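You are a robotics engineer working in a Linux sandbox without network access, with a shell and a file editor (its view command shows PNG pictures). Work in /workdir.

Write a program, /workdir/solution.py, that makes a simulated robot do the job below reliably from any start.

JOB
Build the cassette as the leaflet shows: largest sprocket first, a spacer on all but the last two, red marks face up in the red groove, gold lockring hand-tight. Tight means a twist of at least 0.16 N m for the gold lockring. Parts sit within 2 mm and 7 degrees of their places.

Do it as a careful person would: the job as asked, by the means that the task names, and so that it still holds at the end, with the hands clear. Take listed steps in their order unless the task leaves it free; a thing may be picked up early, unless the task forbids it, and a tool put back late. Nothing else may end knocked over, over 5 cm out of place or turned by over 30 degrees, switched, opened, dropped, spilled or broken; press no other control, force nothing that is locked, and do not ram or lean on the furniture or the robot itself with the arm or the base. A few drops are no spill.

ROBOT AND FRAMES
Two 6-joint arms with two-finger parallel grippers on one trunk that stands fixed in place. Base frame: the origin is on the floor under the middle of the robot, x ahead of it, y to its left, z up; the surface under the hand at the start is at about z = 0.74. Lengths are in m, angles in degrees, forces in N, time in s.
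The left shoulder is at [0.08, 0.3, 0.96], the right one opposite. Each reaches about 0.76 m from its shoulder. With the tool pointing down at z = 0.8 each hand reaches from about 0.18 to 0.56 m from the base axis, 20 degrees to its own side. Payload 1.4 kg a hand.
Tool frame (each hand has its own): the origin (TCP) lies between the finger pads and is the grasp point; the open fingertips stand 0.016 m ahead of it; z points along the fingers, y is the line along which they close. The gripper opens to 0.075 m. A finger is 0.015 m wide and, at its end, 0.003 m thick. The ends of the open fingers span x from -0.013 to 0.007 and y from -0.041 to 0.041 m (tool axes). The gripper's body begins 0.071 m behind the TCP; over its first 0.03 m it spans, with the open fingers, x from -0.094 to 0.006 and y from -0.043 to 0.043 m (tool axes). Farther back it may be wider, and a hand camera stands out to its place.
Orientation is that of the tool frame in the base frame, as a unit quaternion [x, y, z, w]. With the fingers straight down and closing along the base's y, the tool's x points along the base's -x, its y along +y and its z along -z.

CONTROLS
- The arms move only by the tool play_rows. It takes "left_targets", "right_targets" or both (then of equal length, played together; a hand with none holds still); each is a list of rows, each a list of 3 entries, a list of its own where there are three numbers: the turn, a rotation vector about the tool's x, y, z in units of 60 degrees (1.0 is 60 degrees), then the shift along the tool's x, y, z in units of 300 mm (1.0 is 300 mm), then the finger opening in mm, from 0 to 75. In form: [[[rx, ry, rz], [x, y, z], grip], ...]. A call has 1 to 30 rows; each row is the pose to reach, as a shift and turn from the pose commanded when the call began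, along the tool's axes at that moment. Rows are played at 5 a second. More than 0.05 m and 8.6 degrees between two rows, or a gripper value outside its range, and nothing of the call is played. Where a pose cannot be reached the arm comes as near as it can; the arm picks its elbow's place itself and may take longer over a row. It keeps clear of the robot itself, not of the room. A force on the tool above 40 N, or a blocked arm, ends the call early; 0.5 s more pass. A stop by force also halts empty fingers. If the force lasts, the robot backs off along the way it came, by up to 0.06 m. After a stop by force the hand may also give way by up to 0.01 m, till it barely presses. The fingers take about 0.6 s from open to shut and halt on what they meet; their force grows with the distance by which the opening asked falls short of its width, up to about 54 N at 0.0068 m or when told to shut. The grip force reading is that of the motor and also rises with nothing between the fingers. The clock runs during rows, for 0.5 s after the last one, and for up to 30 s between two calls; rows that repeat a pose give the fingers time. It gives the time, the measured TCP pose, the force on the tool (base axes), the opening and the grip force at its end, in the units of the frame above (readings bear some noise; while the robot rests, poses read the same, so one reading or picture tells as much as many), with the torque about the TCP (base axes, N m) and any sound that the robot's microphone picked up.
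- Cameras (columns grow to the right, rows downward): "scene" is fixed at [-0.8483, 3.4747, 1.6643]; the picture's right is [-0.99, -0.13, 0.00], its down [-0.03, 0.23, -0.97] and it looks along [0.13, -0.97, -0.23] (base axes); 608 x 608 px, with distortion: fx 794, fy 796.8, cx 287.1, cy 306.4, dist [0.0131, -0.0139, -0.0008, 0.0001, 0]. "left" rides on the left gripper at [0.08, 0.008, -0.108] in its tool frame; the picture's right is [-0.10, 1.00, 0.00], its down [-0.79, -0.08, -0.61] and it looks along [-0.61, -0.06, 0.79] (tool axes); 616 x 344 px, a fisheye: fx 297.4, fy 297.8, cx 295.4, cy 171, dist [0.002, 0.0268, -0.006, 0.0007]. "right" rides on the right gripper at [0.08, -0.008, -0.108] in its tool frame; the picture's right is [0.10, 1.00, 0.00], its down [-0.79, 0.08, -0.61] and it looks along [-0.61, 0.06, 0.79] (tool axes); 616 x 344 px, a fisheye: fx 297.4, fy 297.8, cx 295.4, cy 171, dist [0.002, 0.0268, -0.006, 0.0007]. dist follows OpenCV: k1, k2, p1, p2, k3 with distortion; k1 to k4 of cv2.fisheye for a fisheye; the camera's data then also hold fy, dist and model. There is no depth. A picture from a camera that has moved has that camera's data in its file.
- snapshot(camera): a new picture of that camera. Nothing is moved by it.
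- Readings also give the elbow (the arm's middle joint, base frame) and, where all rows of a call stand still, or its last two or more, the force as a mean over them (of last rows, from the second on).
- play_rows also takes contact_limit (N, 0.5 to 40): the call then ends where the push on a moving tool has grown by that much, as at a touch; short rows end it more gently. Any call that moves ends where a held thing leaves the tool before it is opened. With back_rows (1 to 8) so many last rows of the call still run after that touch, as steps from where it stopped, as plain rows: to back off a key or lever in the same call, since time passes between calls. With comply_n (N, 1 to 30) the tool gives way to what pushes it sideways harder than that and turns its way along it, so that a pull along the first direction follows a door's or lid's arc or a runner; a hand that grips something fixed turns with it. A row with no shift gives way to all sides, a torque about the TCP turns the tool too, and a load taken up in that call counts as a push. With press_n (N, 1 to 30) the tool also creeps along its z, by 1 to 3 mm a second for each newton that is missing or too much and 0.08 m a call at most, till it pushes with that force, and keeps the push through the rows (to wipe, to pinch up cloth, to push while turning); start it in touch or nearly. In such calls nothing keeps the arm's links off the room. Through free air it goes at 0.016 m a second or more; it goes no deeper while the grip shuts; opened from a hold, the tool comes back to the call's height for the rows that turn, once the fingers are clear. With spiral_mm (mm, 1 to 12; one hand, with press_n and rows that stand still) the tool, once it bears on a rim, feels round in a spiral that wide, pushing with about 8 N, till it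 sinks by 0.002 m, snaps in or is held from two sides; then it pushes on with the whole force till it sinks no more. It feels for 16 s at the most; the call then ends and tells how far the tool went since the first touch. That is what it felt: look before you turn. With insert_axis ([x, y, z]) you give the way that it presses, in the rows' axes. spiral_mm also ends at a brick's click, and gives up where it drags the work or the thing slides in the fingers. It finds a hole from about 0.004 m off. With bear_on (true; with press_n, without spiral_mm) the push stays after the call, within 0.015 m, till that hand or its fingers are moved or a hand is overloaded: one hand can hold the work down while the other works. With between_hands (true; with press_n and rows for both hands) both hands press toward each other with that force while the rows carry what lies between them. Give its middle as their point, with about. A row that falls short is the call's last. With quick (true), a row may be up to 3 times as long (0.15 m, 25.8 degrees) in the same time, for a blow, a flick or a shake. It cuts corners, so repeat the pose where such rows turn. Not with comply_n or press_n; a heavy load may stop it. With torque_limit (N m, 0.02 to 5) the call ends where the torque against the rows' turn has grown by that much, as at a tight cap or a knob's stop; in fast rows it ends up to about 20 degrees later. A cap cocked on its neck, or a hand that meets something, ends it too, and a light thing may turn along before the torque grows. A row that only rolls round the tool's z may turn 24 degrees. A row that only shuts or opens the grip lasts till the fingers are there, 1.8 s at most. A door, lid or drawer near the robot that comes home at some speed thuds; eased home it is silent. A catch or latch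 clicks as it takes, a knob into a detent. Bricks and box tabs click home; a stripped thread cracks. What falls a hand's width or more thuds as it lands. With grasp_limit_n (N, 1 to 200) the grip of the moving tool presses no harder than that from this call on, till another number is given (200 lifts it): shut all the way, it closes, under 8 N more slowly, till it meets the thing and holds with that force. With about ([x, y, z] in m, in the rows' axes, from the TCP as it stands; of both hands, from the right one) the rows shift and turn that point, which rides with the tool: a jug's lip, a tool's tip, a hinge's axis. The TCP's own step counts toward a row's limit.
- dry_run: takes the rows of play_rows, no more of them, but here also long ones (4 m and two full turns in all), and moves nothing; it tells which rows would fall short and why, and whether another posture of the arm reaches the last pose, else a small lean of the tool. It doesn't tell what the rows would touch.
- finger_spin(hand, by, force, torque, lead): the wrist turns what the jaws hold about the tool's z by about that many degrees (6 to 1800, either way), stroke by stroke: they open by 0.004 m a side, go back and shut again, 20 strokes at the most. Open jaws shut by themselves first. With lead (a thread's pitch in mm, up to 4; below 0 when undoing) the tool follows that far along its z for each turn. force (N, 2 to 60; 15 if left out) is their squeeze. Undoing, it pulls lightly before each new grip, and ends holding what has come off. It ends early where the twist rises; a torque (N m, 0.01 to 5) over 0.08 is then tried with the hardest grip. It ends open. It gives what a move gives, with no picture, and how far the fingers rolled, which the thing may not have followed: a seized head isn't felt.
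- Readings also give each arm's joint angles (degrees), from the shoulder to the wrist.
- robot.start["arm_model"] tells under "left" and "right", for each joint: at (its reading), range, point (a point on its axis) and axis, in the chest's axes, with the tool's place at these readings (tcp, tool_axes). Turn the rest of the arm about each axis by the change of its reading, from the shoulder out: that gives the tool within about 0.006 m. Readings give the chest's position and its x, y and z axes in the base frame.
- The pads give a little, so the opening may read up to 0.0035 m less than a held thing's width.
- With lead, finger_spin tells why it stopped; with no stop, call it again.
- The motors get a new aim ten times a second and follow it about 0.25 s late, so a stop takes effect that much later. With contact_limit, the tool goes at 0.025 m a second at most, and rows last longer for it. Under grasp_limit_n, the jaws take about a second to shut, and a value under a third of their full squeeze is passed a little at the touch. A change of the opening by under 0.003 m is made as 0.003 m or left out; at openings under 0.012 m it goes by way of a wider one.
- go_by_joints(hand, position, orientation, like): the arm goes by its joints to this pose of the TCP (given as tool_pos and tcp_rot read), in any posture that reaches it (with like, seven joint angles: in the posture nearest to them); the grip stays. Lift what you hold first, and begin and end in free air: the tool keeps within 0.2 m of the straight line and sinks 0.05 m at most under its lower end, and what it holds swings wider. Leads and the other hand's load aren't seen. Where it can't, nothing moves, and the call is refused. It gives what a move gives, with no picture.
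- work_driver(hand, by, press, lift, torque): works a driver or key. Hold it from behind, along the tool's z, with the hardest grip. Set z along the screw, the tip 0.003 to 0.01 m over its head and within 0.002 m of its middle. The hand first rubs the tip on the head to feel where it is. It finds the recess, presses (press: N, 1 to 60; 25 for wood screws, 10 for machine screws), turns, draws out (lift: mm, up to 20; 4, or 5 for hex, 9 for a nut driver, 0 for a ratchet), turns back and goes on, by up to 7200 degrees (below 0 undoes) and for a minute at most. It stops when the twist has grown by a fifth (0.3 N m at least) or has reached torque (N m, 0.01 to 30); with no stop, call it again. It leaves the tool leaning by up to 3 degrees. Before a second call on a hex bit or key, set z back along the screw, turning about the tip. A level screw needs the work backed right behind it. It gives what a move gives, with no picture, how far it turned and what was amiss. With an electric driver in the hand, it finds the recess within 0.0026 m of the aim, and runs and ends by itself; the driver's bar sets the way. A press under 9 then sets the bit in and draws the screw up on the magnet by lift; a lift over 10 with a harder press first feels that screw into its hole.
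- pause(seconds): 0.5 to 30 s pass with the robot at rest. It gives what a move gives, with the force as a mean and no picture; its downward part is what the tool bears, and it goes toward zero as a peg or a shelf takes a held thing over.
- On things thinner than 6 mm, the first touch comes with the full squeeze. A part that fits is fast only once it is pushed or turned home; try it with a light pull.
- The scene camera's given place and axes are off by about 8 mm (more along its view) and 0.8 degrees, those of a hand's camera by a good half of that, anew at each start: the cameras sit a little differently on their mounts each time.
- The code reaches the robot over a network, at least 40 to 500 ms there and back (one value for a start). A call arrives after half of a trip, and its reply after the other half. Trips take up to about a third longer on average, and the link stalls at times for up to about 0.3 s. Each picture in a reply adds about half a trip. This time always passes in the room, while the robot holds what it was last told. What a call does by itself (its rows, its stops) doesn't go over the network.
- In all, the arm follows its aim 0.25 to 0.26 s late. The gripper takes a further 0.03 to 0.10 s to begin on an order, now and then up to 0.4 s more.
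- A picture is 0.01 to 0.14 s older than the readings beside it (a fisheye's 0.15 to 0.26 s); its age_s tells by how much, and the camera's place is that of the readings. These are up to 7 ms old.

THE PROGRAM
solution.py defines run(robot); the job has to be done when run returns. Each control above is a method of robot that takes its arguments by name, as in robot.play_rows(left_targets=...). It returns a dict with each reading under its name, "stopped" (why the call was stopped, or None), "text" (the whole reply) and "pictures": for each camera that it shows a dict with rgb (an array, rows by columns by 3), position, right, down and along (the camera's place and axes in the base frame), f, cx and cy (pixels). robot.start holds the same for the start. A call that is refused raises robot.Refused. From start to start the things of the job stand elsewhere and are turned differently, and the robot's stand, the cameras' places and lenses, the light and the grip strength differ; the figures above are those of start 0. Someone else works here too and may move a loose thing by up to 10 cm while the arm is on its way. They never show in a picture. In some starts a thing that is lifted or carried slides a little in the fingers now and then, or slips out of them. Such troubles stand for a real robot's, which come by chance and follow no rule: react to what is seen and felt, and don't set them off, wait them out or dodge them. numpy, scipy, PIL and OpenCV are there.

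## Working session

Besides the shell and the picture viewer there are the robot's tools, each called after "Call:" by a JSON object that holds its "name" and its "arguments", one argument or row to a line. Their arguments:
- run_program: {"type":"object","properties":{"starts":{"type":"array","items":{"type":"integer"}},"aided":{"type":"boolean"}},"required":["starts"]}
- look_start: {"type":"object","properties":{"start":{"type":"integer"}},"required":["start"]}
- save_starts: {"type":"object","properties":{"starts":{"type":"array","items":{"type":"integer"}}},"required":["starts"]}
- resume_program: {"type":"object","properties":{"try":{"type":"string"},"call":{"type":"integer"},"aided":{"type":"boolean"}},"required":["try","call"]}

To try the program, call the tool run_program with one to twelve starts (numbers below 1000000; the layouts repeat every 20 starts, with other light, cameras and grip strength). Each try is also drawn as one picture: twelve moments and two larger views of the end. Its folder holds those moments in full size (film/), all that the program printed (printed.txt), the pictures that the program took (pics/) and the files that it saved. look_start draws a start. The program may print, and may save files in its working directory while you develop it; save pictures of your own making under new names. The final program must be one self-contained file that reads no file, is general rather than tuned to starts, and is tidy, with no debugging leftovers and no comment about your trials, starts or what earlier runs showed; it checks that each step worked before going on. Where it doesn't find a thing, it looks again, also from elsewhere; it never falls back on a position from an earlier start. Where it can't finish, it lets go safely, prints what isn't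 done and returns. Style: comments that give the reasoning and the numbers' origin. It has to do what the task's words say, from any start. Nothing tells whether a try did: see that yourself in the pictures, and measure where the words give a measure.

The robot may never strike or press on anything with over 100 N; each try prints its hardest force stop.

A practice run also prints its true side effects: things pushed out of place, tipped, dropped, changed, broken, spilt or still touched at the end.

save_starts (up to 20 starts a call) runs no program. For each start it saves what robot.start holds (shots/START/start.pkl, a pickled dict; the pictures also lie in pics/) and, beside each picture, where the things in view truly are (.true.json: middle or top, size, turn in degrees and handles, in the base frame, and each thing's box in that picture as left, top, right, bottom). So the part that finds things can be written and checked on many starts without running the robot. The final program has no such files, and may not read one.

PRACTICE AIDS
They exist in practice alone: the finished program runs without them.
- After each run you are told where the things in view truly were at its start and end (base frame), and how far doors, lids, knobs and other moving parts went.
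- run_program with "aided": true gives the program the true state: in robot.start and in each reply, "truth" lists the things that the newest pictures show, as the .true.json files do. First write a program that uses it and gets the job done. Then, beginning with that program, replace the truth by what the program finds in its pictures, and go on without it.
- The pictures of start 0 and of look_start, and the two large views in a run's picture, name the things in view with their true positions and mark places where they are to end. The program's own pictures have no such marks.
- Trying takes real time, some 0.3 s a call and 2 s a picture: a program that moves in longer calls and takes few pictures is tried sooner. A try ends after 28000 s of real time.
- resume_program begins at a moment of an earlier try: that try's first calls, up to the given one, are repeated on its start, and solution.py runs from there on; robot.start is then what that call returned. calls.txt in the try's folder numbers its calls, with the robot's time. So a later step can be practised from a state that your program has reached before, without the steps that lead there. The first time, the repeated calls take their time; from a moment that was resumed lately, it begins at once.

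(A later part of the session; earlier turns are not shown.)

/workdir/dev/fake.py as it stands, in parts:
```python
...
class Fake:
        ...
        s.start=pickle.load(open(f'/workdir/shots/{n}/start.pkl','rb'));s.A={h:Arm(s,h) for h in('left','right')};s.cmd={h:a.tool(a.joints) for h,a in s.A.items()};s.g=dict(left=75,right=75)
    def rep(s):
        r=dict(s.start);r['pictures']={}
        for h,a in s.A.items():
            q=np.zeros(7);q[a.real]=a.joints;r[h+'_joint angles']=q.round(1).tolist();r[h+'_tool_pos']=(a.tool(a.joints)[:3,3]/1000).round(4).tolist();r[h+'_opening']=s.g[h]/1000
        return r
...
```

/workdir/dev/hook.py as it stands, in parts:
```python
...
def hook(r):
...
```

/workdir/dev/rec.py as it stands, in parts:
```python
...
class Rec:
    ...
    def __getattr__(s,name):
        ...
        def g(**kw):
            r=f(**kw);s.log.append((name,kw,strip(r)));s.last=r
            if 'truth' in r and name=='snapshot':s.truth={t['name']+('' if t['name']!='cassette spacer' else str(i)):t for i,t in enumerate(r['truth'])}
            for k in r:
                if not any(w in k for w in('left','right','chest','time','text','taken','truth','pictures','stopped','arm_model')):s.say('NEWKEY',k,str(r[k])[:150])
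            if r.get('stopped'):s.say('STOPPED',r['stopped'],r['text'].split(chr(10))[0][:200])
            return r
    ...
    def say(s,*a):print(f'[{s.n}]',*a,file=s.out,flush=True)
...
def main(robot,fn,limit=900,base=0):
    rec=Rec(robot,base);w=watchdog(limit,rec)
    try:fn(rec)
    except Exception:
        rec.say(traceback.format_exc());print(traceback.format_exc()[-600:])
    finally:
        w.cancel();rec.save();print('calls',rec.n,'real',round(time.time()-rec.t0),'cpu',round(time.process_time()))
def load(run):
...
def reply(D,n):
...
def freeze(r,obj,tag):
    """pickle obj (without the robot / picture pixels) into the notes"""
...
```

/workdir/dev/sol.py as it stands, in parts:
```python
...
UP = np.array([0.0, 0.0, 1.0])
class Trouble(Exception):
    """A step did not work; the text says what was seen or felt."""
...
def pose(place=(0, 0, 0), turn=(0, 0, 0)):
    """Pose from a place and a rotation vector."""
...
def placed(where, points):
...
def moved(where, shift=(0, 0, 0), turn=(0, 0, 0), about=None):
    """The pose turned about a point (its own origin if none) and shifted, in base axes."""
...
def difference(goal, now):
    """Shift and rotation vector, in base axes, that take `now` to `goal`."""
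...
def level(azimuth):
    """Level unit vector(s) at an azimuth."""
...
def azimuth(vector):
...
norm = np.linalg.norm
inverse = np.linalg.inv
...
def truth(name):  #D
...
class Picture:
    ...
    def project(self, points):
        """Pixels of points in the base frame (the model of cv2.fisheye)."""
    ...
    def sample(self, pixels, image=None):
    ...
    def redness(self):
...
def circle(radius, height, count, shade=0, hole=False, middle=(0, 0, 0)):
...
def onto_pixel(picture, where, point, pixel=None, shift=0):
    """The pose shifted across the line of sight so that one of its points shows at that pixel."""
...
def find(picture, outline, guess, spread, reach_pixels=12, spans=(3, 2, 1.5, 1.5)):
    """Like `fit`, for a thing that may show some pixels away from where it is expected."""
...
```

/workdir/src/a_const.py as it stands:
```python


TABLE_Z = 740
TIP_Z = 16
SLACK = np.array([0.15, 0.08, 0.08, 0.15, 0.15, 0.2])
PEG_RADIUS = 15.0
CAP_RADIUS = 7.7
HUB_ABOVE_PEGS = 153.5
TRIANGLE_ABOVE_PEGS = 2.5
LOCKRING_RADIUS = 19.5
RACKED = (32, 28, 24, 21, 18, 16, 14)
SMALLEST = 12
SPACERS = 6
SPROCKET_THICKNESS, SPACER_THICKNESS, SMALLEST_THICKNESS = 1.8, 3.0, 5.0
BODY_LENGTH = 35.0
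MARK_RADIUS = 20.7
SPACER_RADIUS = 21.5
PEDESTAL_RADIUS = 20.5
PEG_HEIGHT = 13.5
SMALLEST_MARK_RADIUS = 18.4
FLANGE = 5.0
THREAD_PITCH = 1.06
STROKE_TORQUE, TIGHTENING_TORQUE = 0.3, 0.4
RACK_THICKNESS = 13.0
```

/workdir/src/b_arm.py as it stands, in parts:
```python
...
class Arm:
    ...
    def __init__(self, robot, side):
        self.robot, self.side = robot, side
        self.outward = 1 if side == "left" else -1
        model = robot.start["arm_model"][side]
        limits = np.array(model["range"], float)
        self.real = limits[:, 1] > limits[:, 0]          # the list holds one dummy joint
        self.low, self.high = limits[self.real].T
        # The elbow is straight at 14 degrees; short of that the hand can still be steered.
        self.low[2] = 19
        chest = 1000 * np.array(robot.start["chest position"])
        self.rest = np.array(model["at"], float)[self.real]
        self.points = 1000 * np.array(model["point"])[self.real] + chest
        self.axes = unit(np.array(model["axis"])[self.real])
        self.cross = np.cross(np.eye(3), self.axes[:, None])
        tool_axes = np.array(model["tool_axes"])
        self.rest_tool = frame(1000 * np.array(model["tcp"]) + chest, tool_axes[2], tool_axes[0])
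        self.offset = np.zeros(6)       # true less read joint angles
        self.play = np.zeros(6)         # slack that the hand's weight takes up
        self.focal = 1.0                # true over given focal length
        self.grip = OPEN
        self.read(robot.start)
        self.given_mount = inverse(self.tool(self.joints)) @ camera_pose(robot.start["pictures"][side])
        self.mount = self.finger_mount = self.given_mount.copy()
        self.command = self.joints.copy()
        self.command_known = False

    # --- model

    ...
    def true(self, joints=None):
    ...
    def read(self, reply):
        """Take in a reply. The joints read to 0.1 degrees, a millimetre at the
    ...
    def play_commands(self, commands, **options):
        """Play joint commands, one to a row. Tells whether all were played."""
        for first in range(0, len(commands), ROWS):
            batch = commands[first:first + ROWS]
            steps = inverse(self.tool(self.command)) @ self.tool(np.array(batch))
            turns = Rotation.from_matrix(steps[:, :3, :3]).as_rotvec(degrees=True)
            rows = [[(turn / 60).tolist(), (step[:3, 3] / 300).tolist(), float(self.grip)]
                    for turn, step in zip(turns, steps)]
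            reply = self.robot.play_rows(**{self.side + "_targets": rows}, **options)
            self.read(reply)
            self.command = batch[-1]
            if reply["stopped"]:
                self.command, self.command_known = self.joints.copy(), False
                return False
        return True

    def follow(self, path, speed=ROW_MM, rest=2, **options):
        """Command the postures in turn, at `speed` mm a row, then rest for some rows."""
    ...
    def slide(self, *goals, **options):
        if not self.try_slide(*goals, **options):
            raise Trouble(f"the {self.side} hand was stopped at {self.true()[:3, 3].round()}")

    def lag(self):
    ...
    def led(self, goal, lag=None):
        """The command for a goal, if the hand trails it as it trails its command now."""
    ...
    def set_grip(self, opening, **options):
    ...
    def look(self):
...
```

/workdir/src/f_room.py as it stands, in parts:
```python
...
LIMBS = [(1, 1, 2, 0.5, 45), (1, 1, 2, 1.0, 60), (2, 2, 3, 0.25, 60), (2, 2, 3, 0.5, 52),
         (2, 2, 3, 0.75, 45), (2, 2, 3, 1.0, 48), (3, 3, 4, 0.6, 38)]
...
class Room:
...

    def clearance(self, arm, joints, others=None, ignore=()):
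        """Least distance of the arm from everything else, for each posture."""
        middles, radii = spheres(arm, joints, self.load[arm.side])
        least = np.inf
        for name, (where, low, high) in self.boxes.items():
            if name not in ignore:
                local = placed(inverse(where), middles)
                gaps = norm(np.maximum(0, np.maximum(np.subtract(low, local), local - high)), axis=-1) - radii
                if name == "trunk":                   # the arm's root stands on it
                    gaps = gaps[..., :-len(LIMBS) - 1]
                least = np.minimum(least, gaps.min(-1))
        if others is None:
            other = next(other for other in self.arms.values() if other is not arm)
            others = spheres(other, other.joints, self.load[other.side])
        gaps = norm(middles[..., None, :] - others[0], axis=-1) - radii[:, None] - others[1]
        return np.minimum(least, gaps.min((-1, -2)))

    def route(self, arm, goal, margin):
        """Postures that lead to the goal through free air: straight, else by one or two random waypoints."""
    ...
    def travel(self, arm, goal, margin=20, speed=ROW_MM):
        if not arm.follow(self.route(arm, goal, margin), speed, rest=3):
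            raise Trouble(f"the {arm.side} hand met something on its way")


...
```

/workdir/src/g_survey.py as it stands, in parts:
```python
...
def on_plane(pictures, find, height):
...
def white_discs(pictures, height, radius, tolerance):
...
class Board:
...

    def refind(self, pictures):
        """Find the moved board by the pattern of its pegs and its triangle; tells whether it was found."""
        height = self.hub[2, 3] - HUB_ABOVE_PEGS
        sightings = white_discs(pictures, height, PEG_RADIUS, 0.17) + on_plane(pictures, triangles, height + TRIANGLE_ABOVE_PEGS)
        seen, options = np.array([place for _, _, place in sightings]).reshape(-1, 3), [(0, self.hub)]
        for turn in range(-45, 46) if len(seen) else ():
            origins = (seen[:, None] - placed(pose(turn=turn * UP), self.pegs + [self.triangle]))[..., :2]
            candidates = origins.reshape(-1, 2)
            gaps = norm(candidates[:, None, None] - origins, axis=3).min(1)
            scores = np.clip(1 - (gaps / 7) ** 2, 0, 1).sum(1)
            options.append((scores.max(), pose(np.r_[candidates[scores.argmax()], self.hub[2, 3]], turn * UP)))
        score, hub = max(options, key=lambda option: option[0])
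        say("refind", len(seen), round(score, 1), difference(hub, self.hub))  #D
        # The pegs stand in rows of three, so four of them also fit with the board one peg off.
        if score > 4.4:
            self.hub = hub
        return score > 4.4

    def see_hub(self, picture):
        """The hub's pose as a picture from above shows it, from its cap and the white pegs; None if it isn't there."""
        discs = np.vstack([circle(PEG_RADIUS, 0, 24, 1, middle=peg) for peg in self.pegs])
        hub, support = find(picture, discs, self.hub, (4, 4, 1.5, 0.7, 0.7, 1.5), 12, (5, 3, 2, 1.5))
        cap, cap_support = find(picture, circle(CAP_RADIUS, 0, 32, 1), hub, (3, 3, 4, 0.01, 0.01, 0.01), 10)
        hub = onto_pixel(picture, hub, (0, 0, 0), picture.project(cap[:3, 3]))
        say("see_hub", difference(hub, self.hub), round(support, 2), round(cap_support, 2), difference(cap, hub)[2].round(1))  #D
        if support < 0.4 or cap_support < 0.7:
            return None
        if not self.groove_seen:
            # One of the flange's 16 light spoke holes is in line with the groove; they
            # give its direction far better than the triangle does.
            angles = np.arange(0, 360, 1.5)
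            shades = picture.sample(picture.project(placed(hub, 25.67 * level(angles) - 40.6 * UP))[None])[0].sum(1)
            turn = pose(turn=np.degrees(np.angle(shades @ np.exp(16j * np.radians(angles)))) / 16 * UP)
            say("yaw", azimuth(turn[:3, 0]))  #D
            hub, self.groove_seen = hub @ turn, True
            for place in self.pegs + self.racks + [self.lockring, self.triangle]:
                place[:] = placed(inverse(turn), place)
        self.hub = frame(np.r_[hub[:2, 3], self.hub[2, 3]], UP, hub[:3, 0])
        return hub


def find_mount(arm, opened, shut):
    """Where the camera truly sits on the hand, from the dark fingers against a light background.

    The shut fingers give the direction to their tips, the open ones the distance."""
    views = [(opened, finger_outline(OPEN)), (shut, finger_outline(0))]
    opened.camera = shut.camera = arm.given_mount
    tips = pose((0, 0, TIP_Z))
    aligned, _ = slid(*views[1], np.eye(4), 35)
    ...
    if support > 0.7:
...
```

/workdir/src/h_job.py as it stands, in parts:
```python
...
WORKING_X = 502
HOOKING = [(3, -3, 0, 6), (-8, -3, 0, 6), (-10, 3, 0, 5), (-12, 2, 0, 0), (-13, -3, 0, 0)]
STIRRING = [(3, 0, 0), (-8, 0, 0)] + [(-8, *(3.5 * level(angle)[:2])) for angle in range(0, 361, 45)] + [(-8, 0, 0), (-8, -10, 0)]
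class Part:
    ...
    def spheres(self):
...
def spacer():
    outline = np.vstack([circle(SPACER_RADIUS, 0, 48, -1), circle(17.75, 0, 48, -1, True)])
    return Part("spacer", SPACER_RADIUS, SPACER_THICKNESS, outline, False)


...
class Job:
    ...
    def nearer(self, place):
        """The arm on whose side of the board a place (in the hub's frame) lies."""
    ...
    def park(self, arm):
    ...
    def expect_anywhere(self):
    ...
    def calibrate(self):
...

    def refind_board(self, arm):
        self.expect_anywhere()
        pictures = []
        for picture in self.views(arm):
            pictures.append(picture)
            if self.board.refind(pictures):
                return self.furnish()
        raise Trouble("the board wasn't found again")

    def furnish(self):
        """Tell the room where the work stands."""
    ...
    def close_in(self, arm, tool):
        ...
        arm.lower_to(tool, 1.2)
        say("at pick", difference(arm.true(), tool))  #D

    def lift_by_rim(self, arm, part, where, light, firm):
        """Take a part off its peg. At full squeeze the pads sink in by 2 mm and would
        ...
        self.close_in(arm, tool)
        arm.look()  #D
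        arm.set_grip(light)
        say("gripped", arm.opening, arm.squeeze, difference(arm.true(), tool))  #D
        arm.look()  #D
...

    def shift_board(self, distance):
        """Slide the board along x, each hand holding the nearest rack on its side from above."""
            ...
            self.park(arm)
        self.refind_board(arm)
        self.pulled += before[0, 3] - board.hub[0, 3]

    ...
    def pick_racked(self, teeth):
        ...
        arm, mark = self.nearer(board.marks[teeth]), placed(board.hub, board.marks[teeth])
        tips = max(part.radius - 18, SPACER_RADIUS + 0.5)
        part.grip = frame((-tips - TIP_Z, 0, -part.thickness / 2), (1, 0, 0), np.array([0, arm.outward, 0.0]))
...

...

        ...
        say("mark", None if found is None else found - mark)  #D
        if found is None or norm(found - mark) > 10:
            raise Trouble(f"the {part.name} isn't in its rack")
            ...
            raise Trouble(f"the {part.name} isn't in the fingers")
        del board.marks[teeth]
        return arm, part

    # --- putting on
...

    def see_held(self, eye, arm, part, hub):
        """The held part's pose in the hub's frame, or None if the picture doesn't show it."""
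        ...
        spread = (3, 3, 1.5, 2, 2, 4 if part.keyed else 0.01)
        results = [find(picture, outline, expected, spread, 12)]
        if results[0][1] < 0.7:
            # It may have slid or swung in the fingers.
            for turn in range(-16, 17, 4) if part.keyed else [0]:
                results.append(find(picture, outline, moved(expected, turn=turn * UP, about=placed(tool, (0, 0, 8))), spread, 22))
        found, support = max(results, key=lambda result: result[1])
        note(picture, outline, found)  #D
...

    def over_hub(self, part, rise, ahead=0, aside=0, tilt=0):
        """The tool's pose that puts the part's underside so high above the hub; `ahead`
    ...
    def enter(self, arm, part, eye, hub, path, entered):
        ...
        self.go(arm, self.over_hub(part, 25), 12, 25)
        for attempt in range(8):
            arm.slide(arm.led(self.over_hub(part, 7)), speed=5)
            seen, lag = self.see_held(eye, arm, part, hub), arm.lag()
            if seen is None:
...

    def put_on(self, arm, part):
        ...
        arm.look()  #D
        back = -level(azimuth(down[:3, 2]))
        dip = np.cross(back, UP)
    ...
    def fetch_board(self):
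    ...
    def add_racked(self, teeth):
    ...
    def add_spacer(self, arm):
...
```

View /workdir/view/a.png

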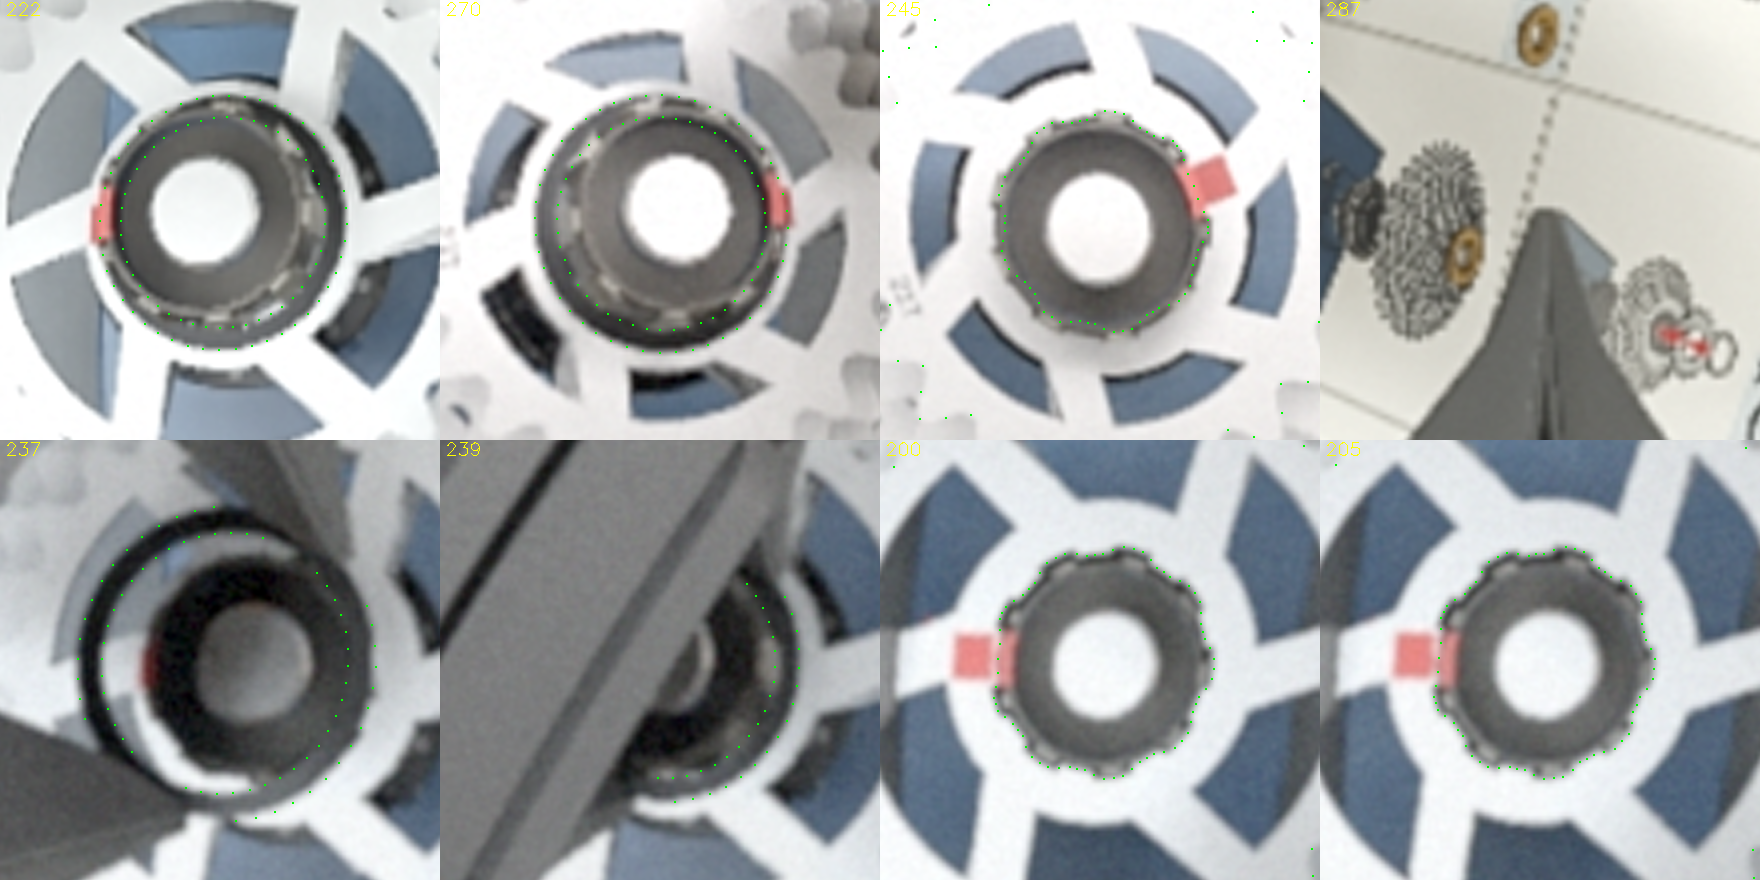

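```bash
cd /workdir
python - <<'E'
def sub(f,*pairs):
    s=open(f).read()
    for a,b in pairs:
        assert a in s,(f,a)
        s=s.replace(a,b)
    open(f,'w').write(s)
sub('src/a_const.py',("SPACER_RADIUS = 21.5","SPACER_RADIUS = 21.0"),("LOCKRING_RADIUS = 19.5","LOCKRING_RADIUS = 19.3"))
sub('src/b_arm.py',('if reply["stopped"]:','if reply["stopped"] or "out of reach" in reply["text"]:'))
sub('src/f_room.py',
("def clearance(self, arm, joints, others=None, ignore=()):","def clearance(self, arm, joints, others=None):"),
("""            if name not in ignore:
                local = placed(inverse(where), middles)
                gaps = norm(np.maximum(0, np.maximum(np.subtract(low, local), local - high)), axis=-1) - radii
                if name == "trunk":                   # the arm's root stands on it
                    gaps = gaps[..., :-len(LIMBS) - 1]
                least = np.minimum(least, gaps.min(-1))
        if others is None:
            other = next(other for other in self.arms.values() if other is not arm)
            others = spheres(other, other.joints, self.load[other.side])
""","""            local = placed(inverse(where), middles)
            gaps = norm(np.maximum(0, np.maximum(np.subtract(low, local), local - high)), axis=-1) - radii
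            if name == "trunk":                   # the arm's root stands on it
                gaps = gaps[..., :-len(LIMBS) - 1]
            least = np.minimum(least, gaps.min(-1))
        if others is None:
            # The robot itself halts an arm that travels within about 35 mm of the other one.
            other = next(other for other in self.arms.values() if other is not arm)
            centres, sizes = spheres(other, other.joints, self.load[other.side])
            others = centres, sizes + 25
"""),
("""        if not arm.follow(self.route(arm, goal, margin), speed, rest=3):
            raise Trouble(f"the {arm.side} hand met something on its way")
""","""        for attempt in range(3):
            if arm.follow(self.route(arm, goal, margin + 8 * attempt), speed, rest=3):
                return
            if arm.stopped:
                break
        raise Trouble(f"the {arm.side} hand was stopped on its way: {arm.stopped or 'the other arm is too near'}")
"""))
sub('src/b_arm.py',("""            self.command = batch[-1]
""","""            self.command, self.stopped = batch[-1], reply["stopped"]
"""),("        self.command_known = False\n\n","        self.command_known, self.stopped = False, None\n\n"),
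("""hand was stopped at {self.true()[:3, 3].round()}")""","""hand was stopped: {self.stopped or 'out of reach'}")"""))
s=open('src/g_survey.py').read()
a=s.index("    def refind(self");b=s.index("def find_mount(")
s=s[:a]+'''    def refind(self, pictures):
        """Find the moved board by the pattern of its pegs and its triangle; tells whether it was found."""
        height, pattern = self.hub[2, 3] - HUB_ABOVE_PEGS, np.array(self.pegs + [self.triangle])
        sightings = white_discs(pictures, height, PEG_RADIUS, 0.17) + on_plane(pictures, triangles, height + TRIANGLE_ABOVE_PEGS)
        seen = np.array([place[:2] for _, _, place in sightings]).reshape(-1, 2)
        if len(seen) < 12:
            return False
        options = []
        for turn in range(-45, 46):
            origins = seen[:, None] - placed(pose(turn=turn * UP), pattern)[:, :2]
            gaps = norm(origins.reshape(-1, 1, 1, 2) - origins, axis=3)
            best = np.clip(1 - (gaps.min(2) / 9) ** 2, 0, 1).sum(1)
            options.append((best.max(), turn, origins[gaps[best.argmax()] < 9], (gaps[best.argmax()] < 9).any(0).sum()))
        score, turn, origins, matched = max(options, key=lambda option: option[0])
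        hub = pose(np.r_[origins.mean(0), self.hub[2, 3]], turn * UP)
        say("refind", len(seen), round(score, 1), matched, difference(hub, self.hub))  #D
        # The pegs stand in rows of three, so four of them also fit with the board one peg off.
        if matched < 6:
            return False
        self.hub = hub
        return True

    def see_hub(self, picture):
        """The hub's pose as a picture from above shows it, from its cap and the white pegs; None if it isn't there."""
        discs = np.vstack([circle(PEG_RADIUS, 0, 24, 1, middle=peg) for peg in self.pegs])
        hub, support = find(picture, discs, self.hub, (4, 4, 1.5, 0.7, 0.7, 1.5), 12, (5, 3, 2, 1.5))
        cap, cap_support = find(picture, circle(CAP_RADIUS, 0, 32, 1), hub, (3, 3, 4, 0.01, 0.01, 0.01), 10)
        hub = onto_pixel(picture, hub, (0, 0, 0), picture.project(cap[:3, 3]))
        say("see_hub", difference(hub, self.hub), round(support, 2), round(cap_support, 2), difference(cap, hub)[2].round(1))  #D
        # The stack and the hands hide many of the pegs.
        if support < 0.25 or cap_support < 0.7:
            return None
        if not self.groove_seen:
            # One of the flange's 16 light spoke holes is in line with the groove; they
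            # give its direction far better than the triangle does.
            angles = np.arange(0, 360, 1.5)
            shades = picture.sample(picture.project(placed(hub, 25.67 * level(angles) - 40.6 * UP))[None])[0].sum(1)
            turn = pose(turn=np.degrees(np.angle(shades @ np.exp(16j * np.radians(angles)))) / 16 * UP)
            say("yaw", azimuth(turn[:3, 0]))  #D
            hub, self.hub, self.groove_seen = hub @ turn, self.hub @ turn, True
            for place in self.pegs + self.racks + [self.lockring, self.triangle]:
                place[:] = placed(inverse(turn), place)
        return hub


'''+s[b:]
open('src/g_survey.py','w').write(s)
sub('src/h_job.py',
("""    def refind_board(self, arm):
        self.expect_anywhere()
        pictures = []
        for picture in self.views(arm):
            pictures.append(picture)
            if self.board.refind(pictures):
                return self.furnish()
""","""    def refind_board(self, *arms):
        self.expect_anywhere()
        pictures = []
        for views in zip(*[self.views(arm) for arm in arms]):
            pictures += views
            if self.board.refind(pictures):
                return self.furnish()
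"""),
("        self.refind_board(arm)\n        self.pulled","        self.refind_board(arm)\n        self.pulled"),
("norm(found - mark) > 10","norm(found - mark) > 25"),
("circle(17.75, 0, 48, -1, True)","circle(17.6, 0, 48, -1, True)"),
("""        results = [find(picture, outline, expected, spread, 12)]
        if results[0][1] < 0.7:
            # It may have slid or swung in the fingers.
            for turn in range(-16, 17, 4) if part.keyed else [0]:
                results.append(find(picture, outline, moved(expected, turn=turn * UP, about=placed(tool, (0, 0, 8))), spread, 22))
""","""
        def search(guess, pixels):
            found, support = find(picture, outline, guess, spread, pixels)
            # The teeth alone also fit with the sprocket turned by a tooth.
            mark = picture.project(placed(found, (-19.3, 0, 0)))[None, None]
            return found, support - 0.2 * (part.keyed and picture.sample(mark, picture.redness()).item() < 0.15)

        results = [search(expected, 14)]
        if results[0][1] < 0.65 and loose:
            # It may have slid or swung in the fingers.
            for turn in range(-24, 25, 4) if part.keyed else [0]:
                results.append(search(moved(expected, turn=turn * UP, about=placed(tool, (0, 0, 8))), 26))
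"""),
("def see_held(self, eye, arm, part, hub):","def see_held(self, eye, arm, part, hub, loose=False):"),
("seen, lag = self.see_held(eye, arm, part, hub), arm.lag()","seen, lag = self.see_held(eye, arm, part, hub, True), arm.lag()"),
("HOOKING = [(3, -3, 0, 6), (-8, -3, 0, 6), (-10, 3, 0, 5), (-12, 2, 0, 0), (-13, -3, 0, 0)]",
 "HOOKING = [(3, -3, 0, 6), (-8, -3, 0, 6), (-10, 3, 0, 5), (-12, 2, 0, 0), (-14, 1, 3, -1), (-14, 1, -3, -1), (-14, -2.5, 0, 0)]"),
("        for attempt in range(8):\n            arm.slide(arm.led(self.over_hub(part, 7)), speed=5)","        arm.look()  #D\n        for attempt in range(8):\n            arm.slide(arm.led(self.over_hub(part, 7)), speed=5)"),
("        del board.marks[teeth]\n","        del board.marks[teeth]\n        arm.look()  #D\n"),
("        arm.look()  #D\n        arm.set_grip(light)","        arm.set_grip(light)"),
("""difference(arm.true(), tool))  #D
        arm.look()  #D
        arm.slide(moved(arm.true(), 22""","""difference(arm.true(), tool))  #D
        arm.slide(moved(arm.true(), 22"""),
("        arm.look()  #D\n        back = -level","        back = -level"),
("tips = max(part.radius - 18, SPACER_RADIUS + 0.5)","tips = max(part.radius - 18, SPACER_RADIUS + 1)"),
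)
sub('dev/rec.py',("'left','right','chest'","'joint','elbow','tool_pos','tcp_rot','opening','force','torque','chest'"))
E
cat > solution.py <<'E'
import sys;sys.path.insert(0,'/workdir/dev')
from hook import *
import traceback
def step(r,J,tag,fn):
    try:fn()
    except Trouble as t:
        say('TROUBLE',tag,t);print('TROUBLE',r.n,tag,t);rec.freeze(r,J,f't{tag}')
        if any(a.grip<40 and a.opening>.7 for a in J.arms.values()):raise
        J.room.load=dict(left=None,right=None)
        for a in J.arms.values():J.park(a)
        J.expect_anywhere()
        for a in J.arms.values():
            for p,_ in zip(J.views(a),range(4)):pass
            J.park(a)
        say('WHERE',[(k[:10],v['centre'],v.get('yaw'),v.get('tilt')) for k,v in r.truth.items() if 'centre' in v]);J.furnish()
    rec.freeze(r,J,tag)
def job(r):
    hook(r);J=Job(r);J.calibrate();rec.freeze(r,J,'survey')
    J.fetch_board();step(r,J,'ready',J.turn_smallest)
    for n in RACKED:
        a=J.nearer(J.board.marks[n]);step(r,J,n,lambda:J.add_racked(n))
        if n!=14:step(r,J,f's{n}',lambda:J.add_spacer(a))
    step(r,J,12,J.add_smallest);step(r,J,'ring',J.add_lockring)
    if J.pulled>25:J.shift_board(J.pulled-10)
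def run(robot):rec.main(robot,job,6000)
E
sed -i "s/print(traceback.format_exc()\[-600:\])/print(traceback.format_exc()[-200:])/" dev/rec.py
sed -i "s/def rep(s):/def rep(s):\n        s.start['text']=''/" dev/fake.py
src/build.sh; for L in A D; do timeout 140 python dev/fake2.py $L | tail -4; grep -c . /tmp/log.txt; done
```

```text
    raise Trouble(f"the {arm.side} arm finds no free way")
sol.Trouble: the left arm finds no free way

calls 114 real 3 cpu 3
56
    raise Trouble(f"the {arm.side} arm finds no free way")
sol.Trouble: the left arm finds no free way

calls 82 real 3 cpu 3
49
```

```bash
cd /workdir; ls; ls src dev; wc -l src/*.py
```

```text
dev
pics
runs
shots
solution.py
src
start0
view
dev:
__pycache__
cal1.py
dbg.py
design.py
fake.py
fake2.py
fake3.py
fing.py
fit0.py
fits.py
hook.py
kin.py
lay.py
lg.sh
lib0.py
map0.py
map1.py
map2.py
montage.py
rec.py
replay.py
see.py
sol.py
stiff.py
t_common.py
vis.py

src:
a_base.py
a_const.py
a_dev.py
b_arm.py
build.sh
c_pic.py
d_fit.py
e_shapes.py
f_room.py
g_survey.py
h_job.py
   70 src/a_base.py
   24 src/a_const.py
    7 src/a_dev.py
  216 src/b_arm.py
  106 src/c_pic.py
  123 src/d_fit.py
   63 src/e_shapes.py
  148 src/f_room.py
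  251 src/g_survey.py
  564 src/h_job.py
 1572 total
```

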